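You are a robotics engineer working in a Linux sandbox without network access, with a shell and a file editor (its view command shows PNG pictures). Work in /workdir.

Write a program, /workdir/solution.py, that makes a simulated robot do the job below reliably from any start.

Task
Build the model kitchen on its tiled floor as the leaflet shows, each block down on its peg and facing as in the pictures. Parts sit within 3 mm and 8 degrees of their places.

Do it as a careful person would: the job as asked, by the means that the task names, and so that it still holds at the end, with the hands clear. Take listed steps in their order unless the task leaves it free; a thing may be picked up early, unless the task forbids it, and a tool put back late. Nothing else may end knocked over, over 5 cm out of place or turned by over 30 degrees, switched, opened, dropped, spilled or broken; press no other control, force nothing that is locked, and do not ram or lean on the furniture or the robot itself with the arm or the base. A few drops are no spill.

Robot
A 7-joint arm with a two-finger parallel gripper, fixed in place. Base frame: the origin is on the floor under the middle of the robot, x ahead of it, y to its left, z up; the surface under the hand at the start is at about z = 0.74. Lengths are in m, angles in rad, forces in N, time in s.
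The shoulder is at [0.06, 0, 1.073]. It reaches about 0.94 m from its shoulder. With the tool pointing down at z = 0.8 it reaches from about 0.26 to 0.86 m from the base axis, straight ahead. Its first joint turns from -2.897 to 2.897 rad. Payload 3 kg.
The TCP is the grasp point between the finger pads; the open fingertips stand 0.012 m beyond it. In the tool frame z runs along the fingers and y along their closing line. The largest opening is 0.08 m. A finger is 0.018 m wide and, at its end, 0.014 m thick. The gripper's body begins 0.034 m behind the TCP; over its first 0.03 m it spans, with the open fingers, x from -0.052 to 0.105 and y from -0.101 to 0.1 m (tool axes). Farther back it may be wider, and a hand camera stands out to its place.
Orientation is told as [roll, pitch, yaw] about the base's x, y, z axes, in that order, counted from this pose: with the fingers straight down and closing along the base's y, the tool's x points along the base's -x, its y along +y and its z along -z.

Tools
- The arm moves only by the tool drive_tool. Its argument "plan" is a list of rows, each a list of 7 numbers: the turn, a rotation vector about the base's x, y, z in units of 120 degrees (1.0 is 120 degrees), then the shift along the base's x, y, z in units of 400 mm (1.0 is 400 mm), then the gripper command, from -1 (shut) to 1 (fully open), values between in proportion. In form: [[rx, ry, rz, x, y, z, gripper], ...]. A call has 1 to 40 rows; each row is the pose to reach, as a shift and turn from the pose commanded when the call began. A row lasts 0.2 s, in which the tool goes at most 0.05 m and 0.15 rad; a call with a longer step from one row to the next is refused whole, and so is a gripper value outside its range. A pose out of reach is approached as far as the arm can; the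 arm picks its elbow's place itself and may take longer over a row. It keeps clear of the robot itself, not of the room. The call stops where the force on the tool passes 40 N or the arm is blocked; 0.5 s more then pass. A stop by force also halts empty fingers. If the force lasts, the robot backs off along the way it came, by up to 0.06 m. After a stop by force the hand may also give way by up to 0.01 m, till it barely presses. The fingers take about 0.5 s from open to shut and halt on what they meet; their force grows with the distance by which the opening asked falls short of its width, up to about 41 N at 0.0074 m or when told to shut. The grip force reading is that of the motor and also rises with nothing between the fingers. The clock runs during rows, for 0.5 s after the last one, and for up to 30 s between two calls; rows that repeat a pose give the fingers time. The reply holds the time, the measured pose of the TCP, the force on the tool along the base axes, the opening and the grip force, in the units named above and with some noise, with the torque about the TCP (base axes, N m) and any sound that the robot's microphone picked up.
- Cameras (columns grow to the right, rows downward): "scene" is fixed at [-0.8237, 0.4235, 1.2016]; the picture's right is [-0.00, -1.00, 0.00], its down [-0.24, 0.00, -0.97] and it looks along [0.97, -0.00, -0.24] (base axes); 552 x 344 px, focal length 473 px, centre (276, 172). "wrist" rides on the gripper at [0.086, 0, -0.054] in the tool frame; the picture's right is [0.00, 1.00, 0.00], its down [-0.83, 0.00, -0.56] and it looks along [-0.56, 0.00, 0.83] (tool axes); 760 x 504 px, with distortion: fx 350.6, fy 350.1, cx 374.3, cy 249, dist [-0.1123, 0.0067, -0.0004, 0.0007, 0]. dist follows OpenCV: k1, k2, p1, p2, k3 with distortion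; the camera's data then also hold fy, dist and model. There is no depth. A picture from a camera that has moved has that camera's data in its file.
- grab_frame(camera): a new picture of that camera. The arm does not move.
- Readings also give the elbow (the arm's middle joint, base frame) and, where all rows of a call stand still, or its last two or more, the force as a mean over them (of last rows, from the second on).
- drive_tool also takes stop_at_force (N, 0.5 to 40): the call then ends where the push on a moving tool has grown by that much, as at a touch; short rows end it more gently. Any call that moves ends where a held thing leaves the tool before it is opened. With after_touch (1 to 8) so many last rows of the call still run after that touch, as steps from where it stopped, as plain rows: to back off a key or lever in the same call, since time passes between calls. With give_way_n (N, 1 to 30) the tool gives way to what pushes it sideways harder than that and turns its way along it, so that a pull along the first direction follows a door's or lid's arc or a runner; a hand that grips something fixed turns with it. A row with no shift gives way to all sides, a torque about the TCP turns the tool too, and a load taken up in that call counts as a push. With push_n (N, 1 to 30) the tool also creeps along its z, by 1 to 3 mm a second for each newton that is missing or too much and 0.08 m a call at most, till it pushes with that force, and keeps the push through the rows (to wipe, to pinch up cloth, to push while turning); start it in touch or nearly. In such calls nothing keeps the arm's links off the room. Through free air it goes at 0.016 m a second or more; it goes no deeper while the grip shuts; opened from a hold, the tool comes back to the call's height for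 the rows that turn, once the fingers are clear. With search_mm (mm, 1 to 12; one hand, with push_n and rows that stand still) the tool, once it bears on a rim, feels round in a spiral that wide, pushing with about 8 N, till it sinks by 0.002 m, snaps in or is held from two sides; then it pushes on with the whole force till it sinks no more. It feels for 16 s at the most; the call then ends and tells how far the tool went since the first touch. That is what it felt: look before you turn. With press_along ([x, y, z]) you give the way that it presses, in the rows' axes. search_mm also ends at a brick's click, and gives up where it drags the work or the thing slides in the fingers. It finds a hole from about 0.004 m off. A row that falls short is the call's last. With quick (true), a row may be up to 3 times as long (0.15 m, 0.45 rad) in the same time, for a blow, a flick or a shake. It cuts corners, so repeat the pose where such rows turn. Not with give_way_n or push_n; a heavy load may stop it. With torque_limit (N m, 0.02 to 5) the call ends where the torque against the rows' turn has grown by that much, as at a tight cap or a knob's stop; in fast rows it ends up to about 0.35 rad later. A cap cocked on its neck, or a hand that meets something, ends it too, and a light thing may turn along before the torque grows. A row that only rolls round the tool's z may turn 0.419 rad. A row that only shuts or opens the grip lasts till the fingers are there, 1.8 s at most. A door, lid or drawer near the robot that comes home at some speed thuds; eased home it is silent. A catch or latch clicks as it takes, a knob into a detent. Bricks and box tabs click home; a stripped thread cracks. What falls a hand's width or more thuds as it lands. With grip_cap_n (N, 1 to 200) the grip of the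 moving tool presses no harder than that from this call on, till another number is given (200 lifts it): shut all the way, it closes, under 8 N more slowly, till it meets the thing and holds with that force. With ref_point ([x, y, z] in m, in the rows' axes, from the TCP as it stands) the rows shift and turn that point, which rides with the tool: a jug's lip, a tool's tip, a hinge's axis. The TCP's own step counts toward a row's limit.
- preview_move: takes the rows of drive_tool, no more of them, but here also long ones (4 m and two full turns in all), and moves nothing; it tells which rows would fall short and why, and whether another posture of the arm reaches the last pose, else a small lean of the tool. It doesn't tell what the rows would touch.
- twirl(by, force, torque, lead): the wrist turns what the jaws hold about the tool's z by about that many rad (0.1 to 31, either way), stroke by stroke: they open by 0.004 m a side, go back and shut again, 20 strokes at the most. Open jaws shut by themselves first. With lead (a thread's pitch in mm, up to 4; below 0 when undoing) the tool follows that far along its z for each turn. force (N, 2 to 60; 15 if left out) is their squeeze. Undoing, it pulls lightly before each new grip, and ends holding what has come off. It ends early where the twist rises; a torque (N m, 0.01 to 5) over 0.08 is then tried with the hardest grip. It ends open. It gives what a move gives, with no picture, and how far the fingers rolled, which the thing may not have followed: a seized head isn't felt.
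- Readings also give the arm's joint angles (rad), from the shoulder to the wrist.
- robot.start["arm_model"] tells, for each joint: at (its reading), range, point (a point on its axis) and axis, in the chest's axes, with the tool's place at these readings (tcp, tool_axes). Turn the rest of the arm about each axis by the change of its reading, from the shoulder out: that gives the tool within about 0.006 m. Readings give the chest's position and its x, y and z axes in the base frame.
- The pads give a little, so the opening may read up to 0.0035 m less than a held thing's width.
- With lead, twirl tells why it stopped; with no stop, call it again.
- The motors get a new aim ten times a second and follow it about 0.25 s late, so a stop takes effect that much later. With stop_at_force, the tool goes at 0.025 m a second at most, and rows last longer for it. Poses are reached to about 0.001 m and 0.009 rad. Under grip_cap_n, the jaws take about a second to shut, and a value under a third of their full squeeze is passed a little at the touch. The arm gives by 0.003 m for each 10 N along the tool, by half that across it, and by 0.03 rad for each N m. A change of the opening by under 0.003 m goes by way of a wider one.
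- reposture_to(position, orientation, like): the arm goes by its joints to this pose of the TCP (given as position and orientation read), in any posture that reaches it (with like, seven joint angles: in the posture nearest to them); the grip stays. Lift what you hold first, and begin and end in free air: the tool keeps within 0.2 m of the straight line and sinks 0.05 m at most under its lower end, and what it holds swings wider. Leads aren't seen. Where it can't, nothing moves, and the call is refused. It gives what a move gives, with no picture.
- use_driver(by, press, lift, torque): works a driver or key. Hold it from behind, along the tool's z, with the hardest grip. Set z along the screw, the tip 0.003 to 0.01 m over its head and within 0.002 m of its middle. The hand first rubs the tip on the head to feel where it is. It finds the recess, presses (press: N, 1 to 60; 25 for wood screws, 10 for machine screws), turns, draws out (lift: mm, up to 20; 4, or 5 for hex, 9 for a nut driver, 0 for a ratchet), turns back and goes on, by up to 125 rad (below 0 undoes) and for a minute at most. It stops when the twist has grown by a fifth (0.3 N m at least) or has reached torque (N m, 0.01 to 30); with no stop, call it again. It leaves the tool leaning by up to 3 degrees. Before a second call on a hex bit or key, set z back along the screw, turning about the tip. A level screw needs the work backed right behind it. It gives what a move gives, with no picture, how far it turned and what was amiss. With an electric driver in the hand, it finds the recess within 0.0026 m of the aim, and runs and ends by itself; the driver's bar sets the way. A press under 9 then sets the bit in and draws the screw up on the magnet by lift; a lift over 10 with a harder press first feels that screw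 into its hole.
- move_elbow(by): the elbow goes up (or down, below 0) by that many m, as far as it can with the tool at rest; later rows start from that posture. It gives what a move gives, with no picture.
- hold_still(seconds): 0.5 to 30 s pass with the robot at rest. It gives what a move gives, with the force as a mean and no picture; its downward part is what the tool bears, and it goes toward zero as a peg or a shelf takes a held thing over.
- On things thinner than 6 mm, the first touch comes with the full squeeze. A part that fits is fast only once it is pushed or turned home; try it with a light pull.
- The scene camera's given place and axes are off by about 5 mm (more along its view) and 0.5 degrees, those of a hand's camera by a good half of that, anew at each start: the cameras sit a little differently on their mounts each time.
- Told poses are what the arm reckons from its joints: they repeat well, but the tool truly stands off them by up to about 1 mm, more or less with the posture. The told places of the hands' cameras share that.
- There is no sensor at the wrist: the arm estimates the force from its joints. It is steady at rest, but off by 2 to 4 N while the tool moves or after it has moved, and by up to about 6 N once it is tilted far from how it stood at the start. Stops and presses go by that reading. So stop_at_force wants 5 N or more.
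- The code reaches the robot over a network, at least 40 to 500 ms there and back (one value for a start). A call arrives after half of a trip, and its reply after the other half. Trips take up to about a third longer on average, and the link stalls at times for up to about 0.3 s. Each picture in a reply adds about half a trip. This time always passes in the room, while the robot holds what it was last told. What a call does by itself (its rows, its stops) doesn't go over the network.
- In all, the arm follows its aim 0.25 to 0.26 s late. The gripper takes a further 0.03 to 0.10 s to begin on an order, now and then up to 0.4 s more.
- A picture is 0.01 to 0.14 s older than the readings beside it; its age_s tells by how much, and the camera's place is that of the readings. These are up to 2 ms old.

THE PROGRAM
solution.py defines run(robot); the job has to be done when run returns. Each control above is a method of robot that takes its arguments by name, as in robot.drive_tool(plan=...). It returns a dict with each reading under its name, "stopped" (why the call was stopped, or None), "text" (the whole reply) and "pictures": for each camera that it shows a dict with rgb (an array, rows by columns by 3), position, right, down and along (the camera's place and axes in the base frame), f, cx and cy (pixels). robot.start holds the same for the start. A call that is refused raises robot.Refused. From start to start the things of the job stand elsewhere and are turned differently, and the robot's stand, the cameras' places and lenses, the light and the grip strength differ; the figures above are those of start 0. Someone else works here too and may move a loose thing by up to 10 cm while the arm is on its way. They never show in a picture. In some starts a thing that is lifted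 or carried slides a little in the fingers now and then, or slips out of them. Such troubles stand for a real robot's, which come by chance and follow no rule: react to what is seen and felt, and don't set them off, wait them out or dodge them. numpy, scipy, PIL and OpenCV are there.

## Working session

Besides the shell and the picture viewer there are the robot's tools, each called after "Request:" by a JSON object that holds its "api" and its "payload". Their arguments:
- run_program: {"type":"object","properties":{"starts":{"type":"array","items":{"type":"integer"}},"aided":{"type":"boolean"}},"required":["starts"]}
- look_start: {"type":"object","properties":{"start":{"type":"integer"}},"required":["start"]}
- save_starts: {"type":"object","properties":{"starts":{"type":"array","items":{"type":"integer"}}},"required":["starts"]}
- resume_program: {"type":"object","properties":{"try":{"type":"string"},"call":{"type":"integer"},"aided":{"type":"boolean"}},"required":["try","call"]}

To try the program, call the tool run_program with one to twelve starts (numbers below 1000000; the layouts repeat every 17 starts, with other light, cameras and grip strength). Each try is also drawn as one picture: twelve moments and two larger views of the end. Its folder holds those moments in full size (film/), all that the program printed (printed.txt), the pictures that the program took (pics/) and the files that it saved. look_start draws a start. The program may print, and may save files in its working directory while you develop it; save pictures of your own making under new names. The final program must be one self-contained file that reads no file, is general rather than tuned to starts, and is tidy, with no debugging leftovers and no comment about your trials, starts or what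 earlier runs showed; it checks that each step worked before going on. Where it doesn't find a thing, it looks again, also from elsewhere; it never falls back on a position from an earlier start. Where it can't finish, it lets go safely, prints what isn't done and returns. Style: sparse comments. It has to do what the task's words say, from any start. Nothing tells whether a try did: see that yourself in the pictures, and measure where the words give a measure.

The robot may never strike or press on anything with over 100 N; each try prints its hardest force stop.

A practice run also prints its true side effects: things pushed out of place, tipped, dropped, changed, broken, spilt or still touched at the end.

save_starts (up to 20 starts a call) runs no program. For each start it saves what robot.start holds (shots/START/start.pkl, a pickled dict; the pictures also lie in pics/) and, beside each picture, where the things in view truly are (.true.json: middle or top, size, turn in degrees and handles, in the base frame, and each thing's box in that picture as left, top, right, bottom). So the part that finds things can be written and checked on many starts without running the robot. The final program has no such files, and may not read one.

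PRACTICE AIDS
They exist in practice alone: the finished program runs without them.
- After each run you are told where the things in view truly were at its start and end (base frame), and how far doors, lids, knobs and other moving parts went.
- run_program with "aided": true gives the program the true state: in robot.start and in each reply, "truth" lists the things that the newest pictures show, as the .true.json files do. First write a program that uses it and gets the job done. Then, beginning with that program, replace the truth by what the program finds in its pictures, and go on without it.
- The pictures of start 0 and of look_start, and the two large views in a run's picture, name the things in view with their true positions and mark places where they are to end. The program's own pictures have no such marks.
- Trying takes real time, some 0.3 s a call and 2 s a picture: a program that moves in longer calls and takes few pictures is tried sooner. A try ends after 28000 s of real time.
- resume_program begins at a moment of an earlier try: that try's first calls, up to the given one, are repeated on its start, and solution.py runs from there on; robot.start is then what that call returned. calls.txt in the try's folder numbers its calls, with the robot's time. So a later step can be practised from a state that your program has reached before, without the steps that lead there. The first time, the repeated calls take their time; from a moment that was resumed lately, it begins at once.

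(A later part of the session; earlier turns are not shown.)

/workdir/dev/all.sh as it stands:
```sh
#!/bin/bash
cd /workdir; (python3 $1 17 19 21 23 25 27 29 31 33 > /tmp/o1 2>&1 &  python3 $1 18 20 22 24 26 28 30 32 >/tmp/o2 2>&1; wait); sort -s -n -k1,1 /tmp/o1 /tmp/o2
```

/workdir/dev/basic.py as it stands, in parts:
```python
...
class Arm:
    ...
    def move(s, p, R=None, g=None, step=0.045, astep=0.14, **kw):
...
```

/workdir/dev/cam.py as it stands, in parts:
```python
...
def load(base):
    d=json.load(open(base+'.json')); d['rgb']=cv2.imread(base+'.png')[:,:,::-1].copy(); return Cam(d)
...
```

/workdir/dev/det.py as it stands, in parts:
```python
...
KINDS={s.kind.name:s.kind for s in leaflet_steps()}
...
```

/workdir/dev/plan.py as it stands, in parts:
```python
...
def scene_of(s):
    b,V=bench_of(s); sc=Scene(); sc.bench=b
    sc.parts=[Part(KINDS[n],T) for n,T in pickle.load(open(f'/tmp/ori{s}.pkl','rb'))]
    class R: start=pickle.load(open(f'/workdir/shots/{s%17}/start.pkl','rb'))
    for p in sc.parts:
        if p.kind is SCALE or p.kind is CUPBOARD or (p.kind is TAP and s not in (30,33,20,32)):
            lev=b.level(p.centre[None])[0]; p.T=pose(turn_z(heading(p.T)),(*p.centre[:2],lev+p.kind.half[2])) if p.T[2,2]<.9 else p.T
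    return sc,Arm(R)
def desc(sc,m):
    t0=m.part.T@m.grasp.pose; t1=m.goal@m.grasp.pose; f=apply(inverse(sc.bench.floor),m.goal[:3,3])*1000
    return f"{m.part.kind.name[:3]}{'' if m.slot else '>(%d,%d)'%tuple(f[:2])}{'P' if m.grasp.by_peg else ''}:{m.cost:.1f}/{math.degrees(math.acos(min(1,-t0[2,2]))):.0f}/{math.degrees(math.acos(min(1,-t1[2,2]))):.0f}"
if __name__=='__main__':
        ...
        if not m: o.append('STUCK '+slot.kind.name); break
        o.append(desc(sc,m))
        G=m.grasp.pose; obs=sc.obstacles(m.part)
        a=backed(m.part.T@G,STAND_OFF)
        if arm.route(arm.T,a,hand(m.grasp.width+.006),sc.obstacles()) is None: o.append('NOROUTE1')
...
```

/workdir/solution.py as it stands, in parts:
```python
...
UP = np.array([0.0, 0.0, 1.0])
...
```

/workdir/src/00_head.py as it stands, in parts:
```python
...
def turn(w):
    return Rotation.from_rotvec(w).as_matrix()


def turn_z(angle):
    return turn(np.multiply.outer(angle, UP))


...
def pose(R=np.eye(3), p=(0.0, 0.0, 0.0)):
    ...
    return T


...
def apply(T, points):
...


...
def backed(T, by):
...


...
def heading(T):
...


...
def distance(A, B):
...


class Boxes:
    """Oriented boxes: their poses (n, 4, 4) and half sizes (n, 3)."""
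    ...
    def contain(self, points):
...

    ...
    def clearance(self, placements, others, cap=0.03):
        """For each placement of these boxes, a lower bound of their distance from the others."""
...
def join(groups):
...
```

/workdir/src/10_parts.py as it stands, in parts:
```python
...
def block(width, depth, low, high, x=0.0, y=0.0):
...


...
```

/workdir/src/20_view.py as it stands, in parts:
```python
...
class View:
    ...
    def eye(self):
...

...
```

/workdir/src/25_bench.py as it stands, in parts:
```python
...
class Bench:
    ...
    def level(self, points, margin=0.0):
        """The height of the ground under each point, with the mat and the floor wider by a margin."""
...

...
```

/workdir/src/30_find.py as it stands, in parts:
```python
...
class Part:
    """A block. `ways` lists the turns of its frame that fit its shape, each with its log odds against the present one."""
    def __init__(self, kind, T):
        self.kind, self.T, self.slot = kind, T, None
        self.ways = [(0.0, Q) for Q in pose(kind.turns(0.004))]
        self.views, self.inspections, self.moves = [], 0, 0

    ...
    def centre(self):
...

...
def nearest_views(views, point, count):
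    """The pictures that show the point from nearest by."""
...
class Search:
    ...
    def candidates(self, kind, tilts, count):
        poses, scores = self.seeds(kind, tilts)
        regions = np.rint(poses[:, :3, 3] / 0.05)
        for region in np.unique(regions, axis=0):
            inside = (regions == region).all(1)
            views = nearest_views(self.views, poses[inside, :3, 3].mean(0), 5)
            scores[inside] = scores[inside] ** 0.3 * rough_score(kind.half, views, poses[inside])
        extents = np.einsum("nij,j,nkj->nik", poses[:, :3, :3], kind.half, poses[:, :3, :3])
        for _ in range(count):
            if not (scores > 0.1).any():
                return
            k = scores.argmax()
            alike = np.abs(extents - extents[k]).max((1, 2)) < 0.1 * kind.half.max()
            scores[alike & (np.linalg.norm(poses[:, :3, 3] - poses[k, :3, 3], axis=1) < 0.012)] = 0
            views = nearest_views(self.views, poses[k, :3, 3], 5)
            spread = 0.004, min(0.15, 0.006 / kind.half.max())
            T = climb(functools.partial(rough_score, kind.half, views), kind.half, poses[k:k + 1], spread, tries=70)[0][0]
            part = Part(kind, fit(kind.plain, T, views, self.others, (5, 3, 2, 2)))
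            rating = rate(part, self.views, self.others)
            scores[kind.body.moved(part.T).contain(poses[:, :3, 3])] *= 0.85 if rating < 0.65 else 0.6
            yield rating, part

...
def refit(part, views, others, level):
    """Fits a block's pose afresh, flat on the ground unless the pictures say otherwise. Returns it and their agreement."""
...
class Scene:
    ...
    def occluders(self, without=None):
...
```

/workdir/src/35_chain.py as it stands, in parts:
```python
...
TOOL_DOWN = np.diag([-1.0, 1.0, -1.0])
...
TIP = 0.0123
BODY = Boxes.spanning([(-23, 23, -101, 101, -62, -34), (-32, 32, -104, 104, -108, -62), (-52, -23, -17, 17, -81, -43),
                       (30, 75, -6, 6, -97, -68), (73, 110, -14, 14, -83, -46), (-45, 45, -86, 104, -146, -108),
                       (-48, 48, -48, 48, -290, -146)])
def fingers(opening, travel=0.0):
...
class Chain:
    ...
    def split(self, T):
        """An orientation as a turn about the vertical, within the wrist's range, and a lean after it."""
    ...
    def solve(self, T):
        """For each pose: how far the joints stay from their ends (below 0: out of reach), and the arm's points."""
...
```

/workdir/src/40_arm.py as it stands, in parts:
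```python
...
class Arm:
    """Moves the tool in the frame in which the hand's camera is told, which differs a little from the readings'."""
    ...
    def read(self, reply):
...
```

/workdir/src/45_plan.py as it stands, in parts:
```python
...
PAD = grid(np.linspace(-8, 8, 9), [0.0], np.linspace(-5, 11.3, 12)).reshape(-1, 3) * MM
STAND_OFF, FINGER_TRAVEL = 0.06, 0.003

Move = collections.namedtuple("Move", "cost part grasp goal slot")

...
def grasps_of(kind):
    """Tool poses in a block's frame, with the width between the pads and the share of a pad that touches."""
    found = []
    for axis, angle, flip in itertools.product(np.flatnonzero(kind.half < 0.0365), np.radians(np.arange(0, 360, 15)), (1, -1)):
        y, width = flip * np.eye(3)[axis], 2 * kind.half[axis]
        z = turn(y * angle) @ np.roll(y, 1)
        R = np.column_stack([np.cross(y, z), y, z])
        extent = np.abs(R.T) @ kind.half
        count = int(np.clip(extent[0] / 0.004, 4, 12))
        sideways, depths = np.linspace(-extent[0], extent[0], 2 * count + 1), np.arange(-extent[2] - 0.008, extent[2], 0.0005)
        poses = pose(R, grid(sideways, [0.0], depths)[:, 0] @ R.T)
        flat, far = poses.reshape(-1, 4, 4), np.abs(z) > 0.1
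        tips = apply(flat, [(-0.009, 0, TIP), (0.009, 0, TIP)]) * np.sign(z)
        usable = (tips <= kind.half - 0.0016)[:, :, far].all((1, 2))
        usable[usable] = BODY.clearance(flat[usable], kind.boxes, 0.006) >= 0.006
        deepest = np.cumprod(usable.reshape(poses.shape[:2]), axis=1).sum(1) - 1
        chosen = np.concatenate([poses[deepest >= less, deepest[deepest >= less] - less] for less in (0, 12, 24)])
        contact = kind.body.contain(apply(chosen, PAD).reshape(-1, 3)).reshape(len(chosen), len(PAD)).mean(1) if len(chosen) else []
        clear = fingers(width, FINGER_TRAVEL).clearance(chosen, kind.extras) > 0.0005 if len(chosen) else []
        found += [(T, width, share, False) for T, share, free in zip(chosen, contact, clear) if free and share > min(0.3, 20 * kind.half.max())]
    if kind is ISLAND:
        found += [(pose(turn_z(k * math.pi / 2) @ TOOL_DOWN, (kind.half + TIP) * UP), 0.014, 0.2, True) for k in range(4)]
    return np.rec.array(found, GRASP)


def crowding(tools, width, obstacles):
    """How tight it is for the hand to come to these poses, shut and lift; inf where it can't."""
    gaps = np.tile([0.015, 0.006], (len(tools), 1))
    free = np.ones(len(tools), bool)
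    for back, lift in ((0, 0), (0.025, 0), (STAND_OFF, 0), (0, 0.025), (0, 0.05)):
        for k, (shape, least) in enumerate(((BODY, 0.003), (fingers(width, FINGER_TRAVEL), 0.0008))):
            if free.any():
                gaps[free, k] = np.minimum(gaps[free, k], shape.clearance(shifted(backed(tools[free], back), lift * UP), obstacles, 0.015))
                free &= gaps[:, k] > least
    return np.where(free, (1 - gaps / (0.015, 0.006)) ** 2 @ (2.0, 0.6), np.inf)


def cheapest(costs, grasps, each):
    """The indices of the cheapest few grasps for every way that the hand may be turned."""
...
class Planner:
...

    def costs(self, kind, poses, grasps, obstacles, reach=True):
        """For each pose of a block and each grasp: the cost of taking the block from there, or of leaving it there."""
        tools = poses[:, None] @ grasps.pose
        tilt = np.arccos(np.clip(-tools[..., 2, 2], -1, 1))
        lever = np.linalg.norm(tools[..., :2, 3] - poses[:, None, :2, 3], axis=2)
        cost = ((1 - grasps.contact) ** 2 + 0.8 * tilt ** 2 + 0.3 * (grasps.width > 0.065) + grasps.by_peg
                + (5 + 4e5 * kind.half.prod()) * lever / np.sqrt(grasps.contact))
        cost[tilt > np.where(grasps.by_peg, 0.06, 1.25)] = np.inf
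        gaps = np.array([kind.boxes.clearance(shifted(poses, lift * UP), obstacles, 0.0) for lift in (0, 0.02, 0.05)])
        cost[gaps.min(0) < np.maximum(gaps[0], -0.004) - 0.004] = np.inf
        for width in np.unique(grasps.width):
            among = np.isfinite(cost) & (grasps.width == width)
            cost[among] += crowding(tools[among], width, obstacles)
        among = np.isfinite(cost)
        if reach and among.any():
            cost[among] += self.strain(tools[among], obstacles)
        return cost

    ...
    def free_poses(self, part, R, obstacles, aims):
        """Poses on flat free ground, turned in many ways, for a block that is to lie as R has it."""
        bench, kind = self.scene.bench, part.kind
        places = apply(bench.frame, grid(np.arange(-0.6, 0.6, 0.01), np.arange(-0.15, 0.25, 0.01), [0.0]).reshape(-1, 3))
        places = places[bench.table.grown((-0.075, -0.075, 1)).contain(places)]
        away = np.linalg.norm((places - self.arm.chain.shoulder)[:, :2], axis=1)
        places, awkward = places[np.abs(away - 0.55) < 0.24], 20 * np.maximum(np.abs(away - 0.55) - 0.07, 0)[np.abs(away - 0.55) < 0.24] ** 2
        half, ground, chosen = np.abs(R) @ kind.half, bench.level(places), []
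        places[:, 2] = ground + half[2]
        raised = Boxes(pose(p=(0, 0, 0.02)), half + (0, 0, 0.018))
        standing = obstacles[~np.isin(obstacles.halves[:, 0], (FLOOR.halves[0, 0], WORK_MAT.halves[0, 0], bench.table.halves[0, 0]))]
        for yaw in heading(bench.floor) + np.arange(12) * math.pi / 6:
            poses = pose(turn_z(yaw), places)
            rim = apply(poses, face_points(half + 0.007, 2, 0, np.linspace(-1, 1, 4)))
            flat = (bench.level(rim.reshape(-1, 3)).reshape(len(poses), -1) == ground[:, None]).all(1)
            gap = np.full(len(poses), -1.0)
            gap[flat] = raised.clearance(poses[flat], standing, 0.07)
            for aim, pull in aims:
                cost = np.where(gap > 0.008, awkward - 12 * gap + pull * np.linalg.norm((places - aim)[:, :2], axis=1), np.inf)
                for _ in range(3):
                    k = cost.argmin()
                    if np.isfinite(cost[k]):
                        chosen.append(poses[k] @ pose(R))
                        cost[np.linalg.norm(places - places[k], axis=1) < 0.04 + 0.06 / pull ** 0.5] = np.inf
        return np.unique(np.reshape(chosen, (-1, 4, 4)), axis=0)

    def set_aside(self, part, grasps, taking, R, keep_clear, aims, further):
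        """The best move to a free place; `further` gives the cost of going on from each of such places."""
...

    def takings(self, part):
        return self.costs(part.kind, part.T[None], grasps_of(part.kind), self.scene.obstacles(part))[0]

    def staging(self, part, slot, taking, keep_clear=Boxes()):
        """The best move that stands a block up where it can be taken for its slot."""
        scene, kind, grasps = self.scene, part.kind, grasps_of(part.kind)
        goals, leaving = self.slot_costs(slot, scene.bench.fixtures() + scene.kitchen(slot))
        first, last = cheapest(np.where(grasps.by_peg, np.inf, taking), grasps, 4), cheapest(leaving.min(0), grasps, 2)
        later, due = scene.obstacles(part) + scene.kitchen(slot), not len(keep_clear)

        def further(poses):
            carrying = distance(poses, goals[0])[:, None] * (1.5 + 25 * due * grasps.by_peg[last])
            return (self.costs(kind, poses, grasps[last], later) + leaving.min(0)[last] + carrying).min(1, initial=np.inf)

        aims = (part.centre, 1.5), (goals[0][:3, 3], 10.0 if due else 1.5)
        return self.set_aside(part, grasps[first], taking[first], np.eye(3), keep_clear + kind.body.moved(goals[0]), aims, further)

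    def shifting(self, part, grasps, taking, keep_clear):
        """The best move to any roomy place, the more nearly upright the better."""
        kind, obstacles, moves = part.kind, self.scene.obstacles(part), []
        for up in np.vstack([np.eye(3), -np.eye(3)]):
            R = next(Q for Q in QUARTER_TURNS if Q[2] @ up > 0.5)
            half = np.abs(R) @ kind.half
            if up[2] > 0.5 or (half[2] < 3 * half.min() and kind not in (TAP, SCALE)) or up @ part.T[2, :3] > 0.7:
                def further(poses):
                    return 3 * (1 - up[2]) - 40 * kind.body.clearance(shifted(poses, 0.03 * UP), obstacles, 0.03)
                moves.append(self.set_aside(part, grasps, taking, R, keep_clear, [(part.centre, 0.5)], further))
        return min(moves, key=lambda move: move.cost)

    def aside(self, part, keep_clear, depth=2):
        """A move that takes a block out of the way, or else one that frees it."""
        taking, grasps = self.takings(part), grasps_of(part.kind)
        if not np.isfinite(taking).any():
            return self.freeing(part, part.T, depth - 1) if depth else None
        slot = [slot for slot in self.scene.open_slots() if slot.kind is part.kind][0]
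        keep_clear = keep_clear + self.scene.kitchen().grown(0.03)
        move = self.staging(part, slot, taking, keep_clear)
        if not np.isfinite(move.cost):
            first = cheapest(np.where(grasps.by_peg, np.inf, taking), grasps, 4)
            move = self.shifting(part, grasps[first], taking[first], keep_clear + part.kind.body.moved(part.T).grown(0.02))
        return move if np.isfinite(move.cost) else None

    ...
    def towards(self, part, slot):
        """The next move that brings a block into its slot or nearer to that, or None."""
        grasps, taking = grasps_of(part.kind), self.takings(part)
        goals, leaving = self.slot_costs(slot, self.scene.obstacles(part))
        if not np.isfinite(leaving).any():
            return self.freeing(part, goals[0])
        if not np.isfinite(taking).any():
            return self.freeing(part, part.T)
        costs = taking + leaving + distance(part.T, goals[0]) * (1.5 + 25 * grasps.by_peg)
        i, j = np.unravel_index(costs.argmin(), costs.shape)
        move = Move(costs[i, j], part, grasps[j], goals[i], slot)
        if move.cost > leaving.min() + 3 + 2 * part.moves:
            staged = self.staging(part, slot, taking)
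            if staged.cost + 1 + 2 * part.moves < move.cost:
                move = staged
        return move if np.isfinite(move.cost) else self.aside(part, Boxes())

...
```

```bash
cd /workdir; cat > /tmp/t.py <<'E'
exec(open('dev/plan.py').read().split("if __name__=='__main__':\n  for s in map(int,sys.argv[1:]):\n    sc")[0])
for s in range(17,34):
    class R: start=pickle.load(open(f'/workdir/shots/{s%17}/start.pkl','rb'))
    A=Arm(R); F=[Part(KINDS[n],T) for n,T in pickle.load(open(f'/tmp/ori{s}.pkl','rb'))]
    d=[(np.linalg.norm((p.centre-A.chain.shoulder)[:2]),p.kind.name[:3]) for p in F]
    print(s,A.chain.shoulder,' '.join(f'{n}{x:.3f}' for x,n in sorted(d)[:2]+sorted(d)[-4:]))
for r in np.arange(.74,.9,.02):
    print(round(r,2),[A.chain.solve(pose(turn([0,-t,0])@TOOL_DOWN,A.chain.shoulder*(1,1,0)+(r,0,.755))[None])[0][0].round(2) for t in (-.26,0,.13,.26,.52,.78)])
print(A.chain.range, R.start['arm_model']['range'])
E
python3 /tmp/t.py | sed 's/np.float64//g'
```

```text
17 [0.06   0.     1.0732] low0.367 hob0.444 sca0.775 spl0.803 ove0.832 isl0.838
18 [ 0.06   -0.0001  1.0731] hoo0.457 wid0.537 cof0.812 tap0.832 lar0.868 sca0.880
19 [ 0.0601 -0.0001  1.0729] low0.358 low0.410 tap0.739 cof0.741 fri0.791 ove0.803
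20 [ 0.0599 -0.0001  1.073 ] wid0.317 low0.391 hoo0.700 tap0.725 sca0.751 lar0.789
21 [ 0.0602 -0.0001  1.073 ] hoo0.509 isl0.566 spl0.793 cup0.830 lar0.858 ove0.863
22 [ 0.06   -0.0002  1.0729] ove0.532 low0.547 isl0.788 lar0.792 spl0.794 cof0.821
23 [0.0601 0.0001 1.073 ] ove0.480 cup0.499 cof0.779 fri0.803 low0.805 isl0.812
24 [ 0.0601 -0.0001  1.0729] tap0.391 cup0.469 cup0.771 ove0.796 low0.805 isl0.830
25 [ 0.0599 -0.0002  1.0732] sca0.327 low0.331 ove0.746 tap0.771 cof0.788 cup0.794
26 [ 0.06   -0.0001  1.0729] spl0.303 low0.415 fri0.762 tap0.787 isl0.851 lar0.862
27 [ 0.0601 -0.0001  1.0729] wid0.410 cup0.516 lar0.814 isl0.814 cof0.815 tap0.851
28 [ 0.0599 -0.0002  1.073 ] spl0.419 sca0.500 isl0.809 lar0.831 fri0.837 isl0.865
29 [ 0.06   -0.0001  1.073 ] tap0.324 sca0.434 low0.734 isl0.745 cup0.767 cup0.802
30 [0.0601 0.     1.0732] wid0.438 lar0.469 isl0.750 hoo0.752 tap0.812 isl0.828
31 [0.06  0.    1.073] wid0.489 ove0.510 low0.820 sca0.866 cup0.871 fri0.876
32 [0.06   0.0001 1.0729] isl0.443 low0.472 cup0.808 wid0.815 ove0.844 lar0.849
33 [0.0599 0.     1.0731] wid0.417 spl0.474 lar0.754 low0.789 tap0.792 fri0.851
0.74 [(0.04), (0.62), (0.75), (0.78), (0.55), (0.18)]
0.76 [(-1.0), (0.47), (0.65), (0.72), (0.6), (0.23)]
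0.78 [(-1.0), (0.27), (0.5), (0.65), (0.66), (0.28)]
0.8 [(-1.0), (-1.0), (0.31), (0.51), (0.63), (0.34)]
0.82 [(-1.0), (-1.0), (-0.02), (0.32), (0.56), (0.4)]
0.84 [(-1.0), (-1.0), (-1.0), (0.02), (0.43), (0.46)]
0.86 [(-1.0), (-1.0), (-1.0), (-1.0), (0.22), (0.36)]
0.88 [(-1.0), (-1.0), (-1.0), (-1.0), (-1.0), (0.12)]
0.9 [(-1.0), (-1.0), (-1.0), (-1.0), (-1.0), (-1.0)]
[[-2.8623  2.8623]
 [-1.7279  1.7279]
 [-2.8623  2.8623]
 [ 0.66    3.0369]
 [-2.8623  2.8623]
 [-0.576   3.1241]
 [-3.6477  2.0769]] [[-2.86234, 2.86234], [-1.72788, 1.72788], [-2.86234, 2.86234], [0.10472, 3.03687], [-2.86234, 2.86234], [-0.57596, 3.12414], [-3.64774, 2.07694]]
```

```bash
cd /workdir; python3 - <<'E'
def sub(p,a,b,n=1):
    s=open(p).read(); assert a in s,(p,a); open(p,'w').write(s.replace(a,b) if n==0 else s.replace(a,b,n))
def between(p,a,b):
    s=open(p).read(); return s[s.index(a):s.index(b,s.index(a))]
P='src/45_plan.py'
sub(P,between(P,"        flat, far = poses","    if kind is ISLAND:"),'''        flat, far = poses.reshape(-1, 4, 4), np.flatnonzero(np.abs(z) > 0.1)
        short = (apply(flat, [(-0.009, 0, TIP), (0.009, 0, TIP)]) * np.sign(z) <= kind.half - 0.0016).all(1)
        palm_free = BODY.clearance(flat, kind.boxes, 0.006) >= 0.006
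        chosen = np.zeros(poses.shape[:2], bool)
        for faces in (far, far[:1], far[1:]) if len(far) > 1 else (far,):
            deepest = np.cumprod((palm_free & short[:, faces].all(1)).reshape(chosen.shape), axis=1).sum(1) - 1
            for less in (0, 3, 12, 24):
                chosen[deepest >= less, deepest[deepest >= less] - less] = True
        poses = poses[chosen]
        contact = kind.body.contain(apply(poses, PAD).reshape(-1, 3)).reshape(len(poses), len(PAD)).mean(1)
        usable = (contact > min(0.27, 18 * kind.half.max())) & (fingers(width, FINGER_TRAVEL).clearance(poses, kind.extras) > 0.0005)
        found += [(T, width, share, False) for T, share in zip(poses[usable], contact[usable])]
''')
sub(P,'''def crowding(tools, width, obstacles):
''','''def skew_allowance(skew):
    return 0.025 * abs(skew)


def crowding(tools, width, obstacles, skew=0.0):
''')
sub(P,"(fingers(width, FINGER_TRAVEL), 0.0008)","(fingers(width, FINGER_TRAVEL + skew_allowance(skew)), 0.0008)")
sub(P,"obstacles, reach=True):","obstacles, reach=True, skew=0.0):")
sub(P,"        tools = poses[:, None] @ grasps.pose\n","        tools = skewed(poses, skew)[:, None] @ grasps.pose\n")
sub(P,"        cost[tilt > np.where(grasps.by_peg, 0.06, 1.25)] = np.inf\n","""        cost[tilt > np.where(grasps.by_peg, 0.06, 1.25)] = np.inf
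        if skew:
            cost[(lever > 0.025) | (grasps.width > 0.055) | grasps.by_peg] = np.inf
""")
sub(P,"crowding(tools[among], width, obstacles)","crowding(tools[among], width, obstacles, skew)")
sub(P,'''def skew_allowance(''','''def skewed(T, skew):
    return pose(turn_z(skew) @ T[..., :3, :3], T[..., :3, 3])


def skew_allowance(''')
sub(P,between(P,"    def takings(","    def staging("),'''    def takings(self, part):
        """The grasps' costs for taking a block. One that is out of reach is taken askew, and turns as the fingers shut."""
        obstacles = self.scene.obstacles(part)
        for part.skew in (0.0, 0.25, -0.25, 0.5, -0.5):
            costs = self.costs(part.kind, part.T[None], grasps_of(part.kind), obstacles, skew=part.skew)[0]
            if np.isfinite(costs).any() or not np.isfinite(self.costs(part.kind, part.T[None], grasps_of(part.kind), obstacles, False)).any():
                break
        return costs

    @functools.lru_cache(None)
    def standing(self, kind):
        """The grasps' costs for standing a block on open ground."""
        ground = Boxes(pose(p=(0, 0, -0.1)), (1, 1, 0.1))
        return np.where(grasps_of(kind).by_peg, np.inf, self.costs(kind, pose(p=kind.half * UP)[None], grasps_of(kind), ground, False)[0])

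''')
sub(P,"cheapest(np.where(grasps.by_peg, np.inf, taking), grasps, 4), cheapest(leaving","cheapest(taking + self.standing(kind), grasps, 3), cheapest(leaving")
sub(P,'''                for _ in range(3):''','''                for _ in range(count):''')
sub(P,"for aim, pull in aims:","for aim, pull, count, apart in aims:")
sub(P,"< 0.04 + 0.06 / pull ** 0.5] = np.inf","< apart] = np.inf")
sub(P,"aims = (part.centre, 1.5), (goals[0][:3, 3], 10.0 if due else 1.5)","""aims = [(part.centre, 1.5, 4, 0.09), (goals[0][:3, 3], 1.5, 2, 0.09)]
        if due and grasps.by_peg[last].any():
            aims.append((goals[0][:3, 3], 20.0, 8, 0.025))""")
sub(P,between(P,"    def shifting(","    def aside("),'''    def shifting(self, part, grasps, taking, keep_clear):
        """The best move to a place where a block lies so that it can be stood up, or at least nearer to that."""
        kind, obstacles, moves = part.kind, self.scene.obstacles(part), []
        for up in np.vstack([np.eye(3), -np.eye(3)]):
            R = next(Q for Q in QUARTER_TURNS if Q[2] @ up > 0.5)
            half, now = np.abs(R) @ kind.half, up @ part.T[2, :3]
            if up[2] > 0.5 or (half[2] < 3 * half.min() and kind not in (TAP, SCALE)) or now > 0.7:
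                lying = self.costs(kind, pose(R, half * UP)[None], grasps_of(kind), OPEN_GROUND, False)[0]
                then = cheapest(lying + self.standing(kind), grasps_of(kind), 1)

                def further(poses):
                    costs = self.costs(kind, poses, grasps_of(kind)[then], obstacles) + self.standing(kind)[then]
                    return costs.min(1, initial=12 - 3 * up[2]) + 3 * (up[2] < 0.5)

                moves.append(self.set_aside(part, grasps, taking, R, keep_clear, [(part.centre, 0.5, 6, 0.1)], further))
        return min(moves, key=lambda move: move.cost)

''')
sub(P,"""        ground = Boxes(pose(p=(0, 0, -0.1)), (1, 1, 0.1))
""","")
sub(P,"grasps_of(kind), ground, False)[0])","grasps_of(kind), OPEN_GROUND, False)[0])")
sub(P,"STAND_OFF, FINGER_TRAVEL = 0.06, 0.003\n","STAND_OFF, FINGER_TRAVEL = 0.06, 0.003\nOPEN_GROUND = Boxes(pose(p=(0, 0, -0.1)), (1, 1, 0.1))\n")
sub(P,"costs = taking + leaving + distance(part.T, goals[0]) * (1.5 + 25 * grasps.by_peg)","costs = taking + leaving + distance(part.T, goals[0]) * (1.5 + 25 * grasps.by_peg) + (np.inf if part.skew else 0)")
sub('src/30_find.py',"self.views, self.inspections, self.moves = [], 0, 0","self.views, self.inspections, self.moves, self.skew = [], 0, 0, 0.0")
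sub('dev/plan.py',between('dev/plan.py',"    for p in sc.parts:","    return sc,Arm"),'''    for p in sc.parts:
        if p.kind is SCALE or p.kind is CUPBOARD or (p.kind is TAP and s not in (30,33,20,32)):
            p.T=pose(turn_z(heading(p.T)),p.centre) if p.T[2,2]<.9 else p.T
        if p.kind is SCALE: p.T=pose(turn_z(heading(p.T)),(*p.centre[:2],b.level(p.centre[None])[0]+p.kind.half[2]))
        p.T=refit(p,nearest_views(V,p.centre,5),sc.occluders(p),b.level(p.centre[None])[0])[0]
''')
sub('dev/plan.py',"{'P' if m.grasp.by_peg else ''}","{'P' if m.grasp.by_peg else ''}{'SKEW' if m.part.skew else ''}")
sub('dev/plan.py',"a=backed(m.part.T@G,STAND_OFF)","m.part.T=skewed(m.part.T,m.part.skew); a=backed(m.part.T@G,STAND_OFF)")
sub('dev/plan.py',"o.append(desc(sc,m))","o.append(desc(sc,m)) if (not m.slot or m.cost>3) else None")
E
time dev/all.sh dev/plan.py
```

```text
Still running in the background as job /tmp/bash_jobs.1000/1ff98387de07 (pid 4298).
```

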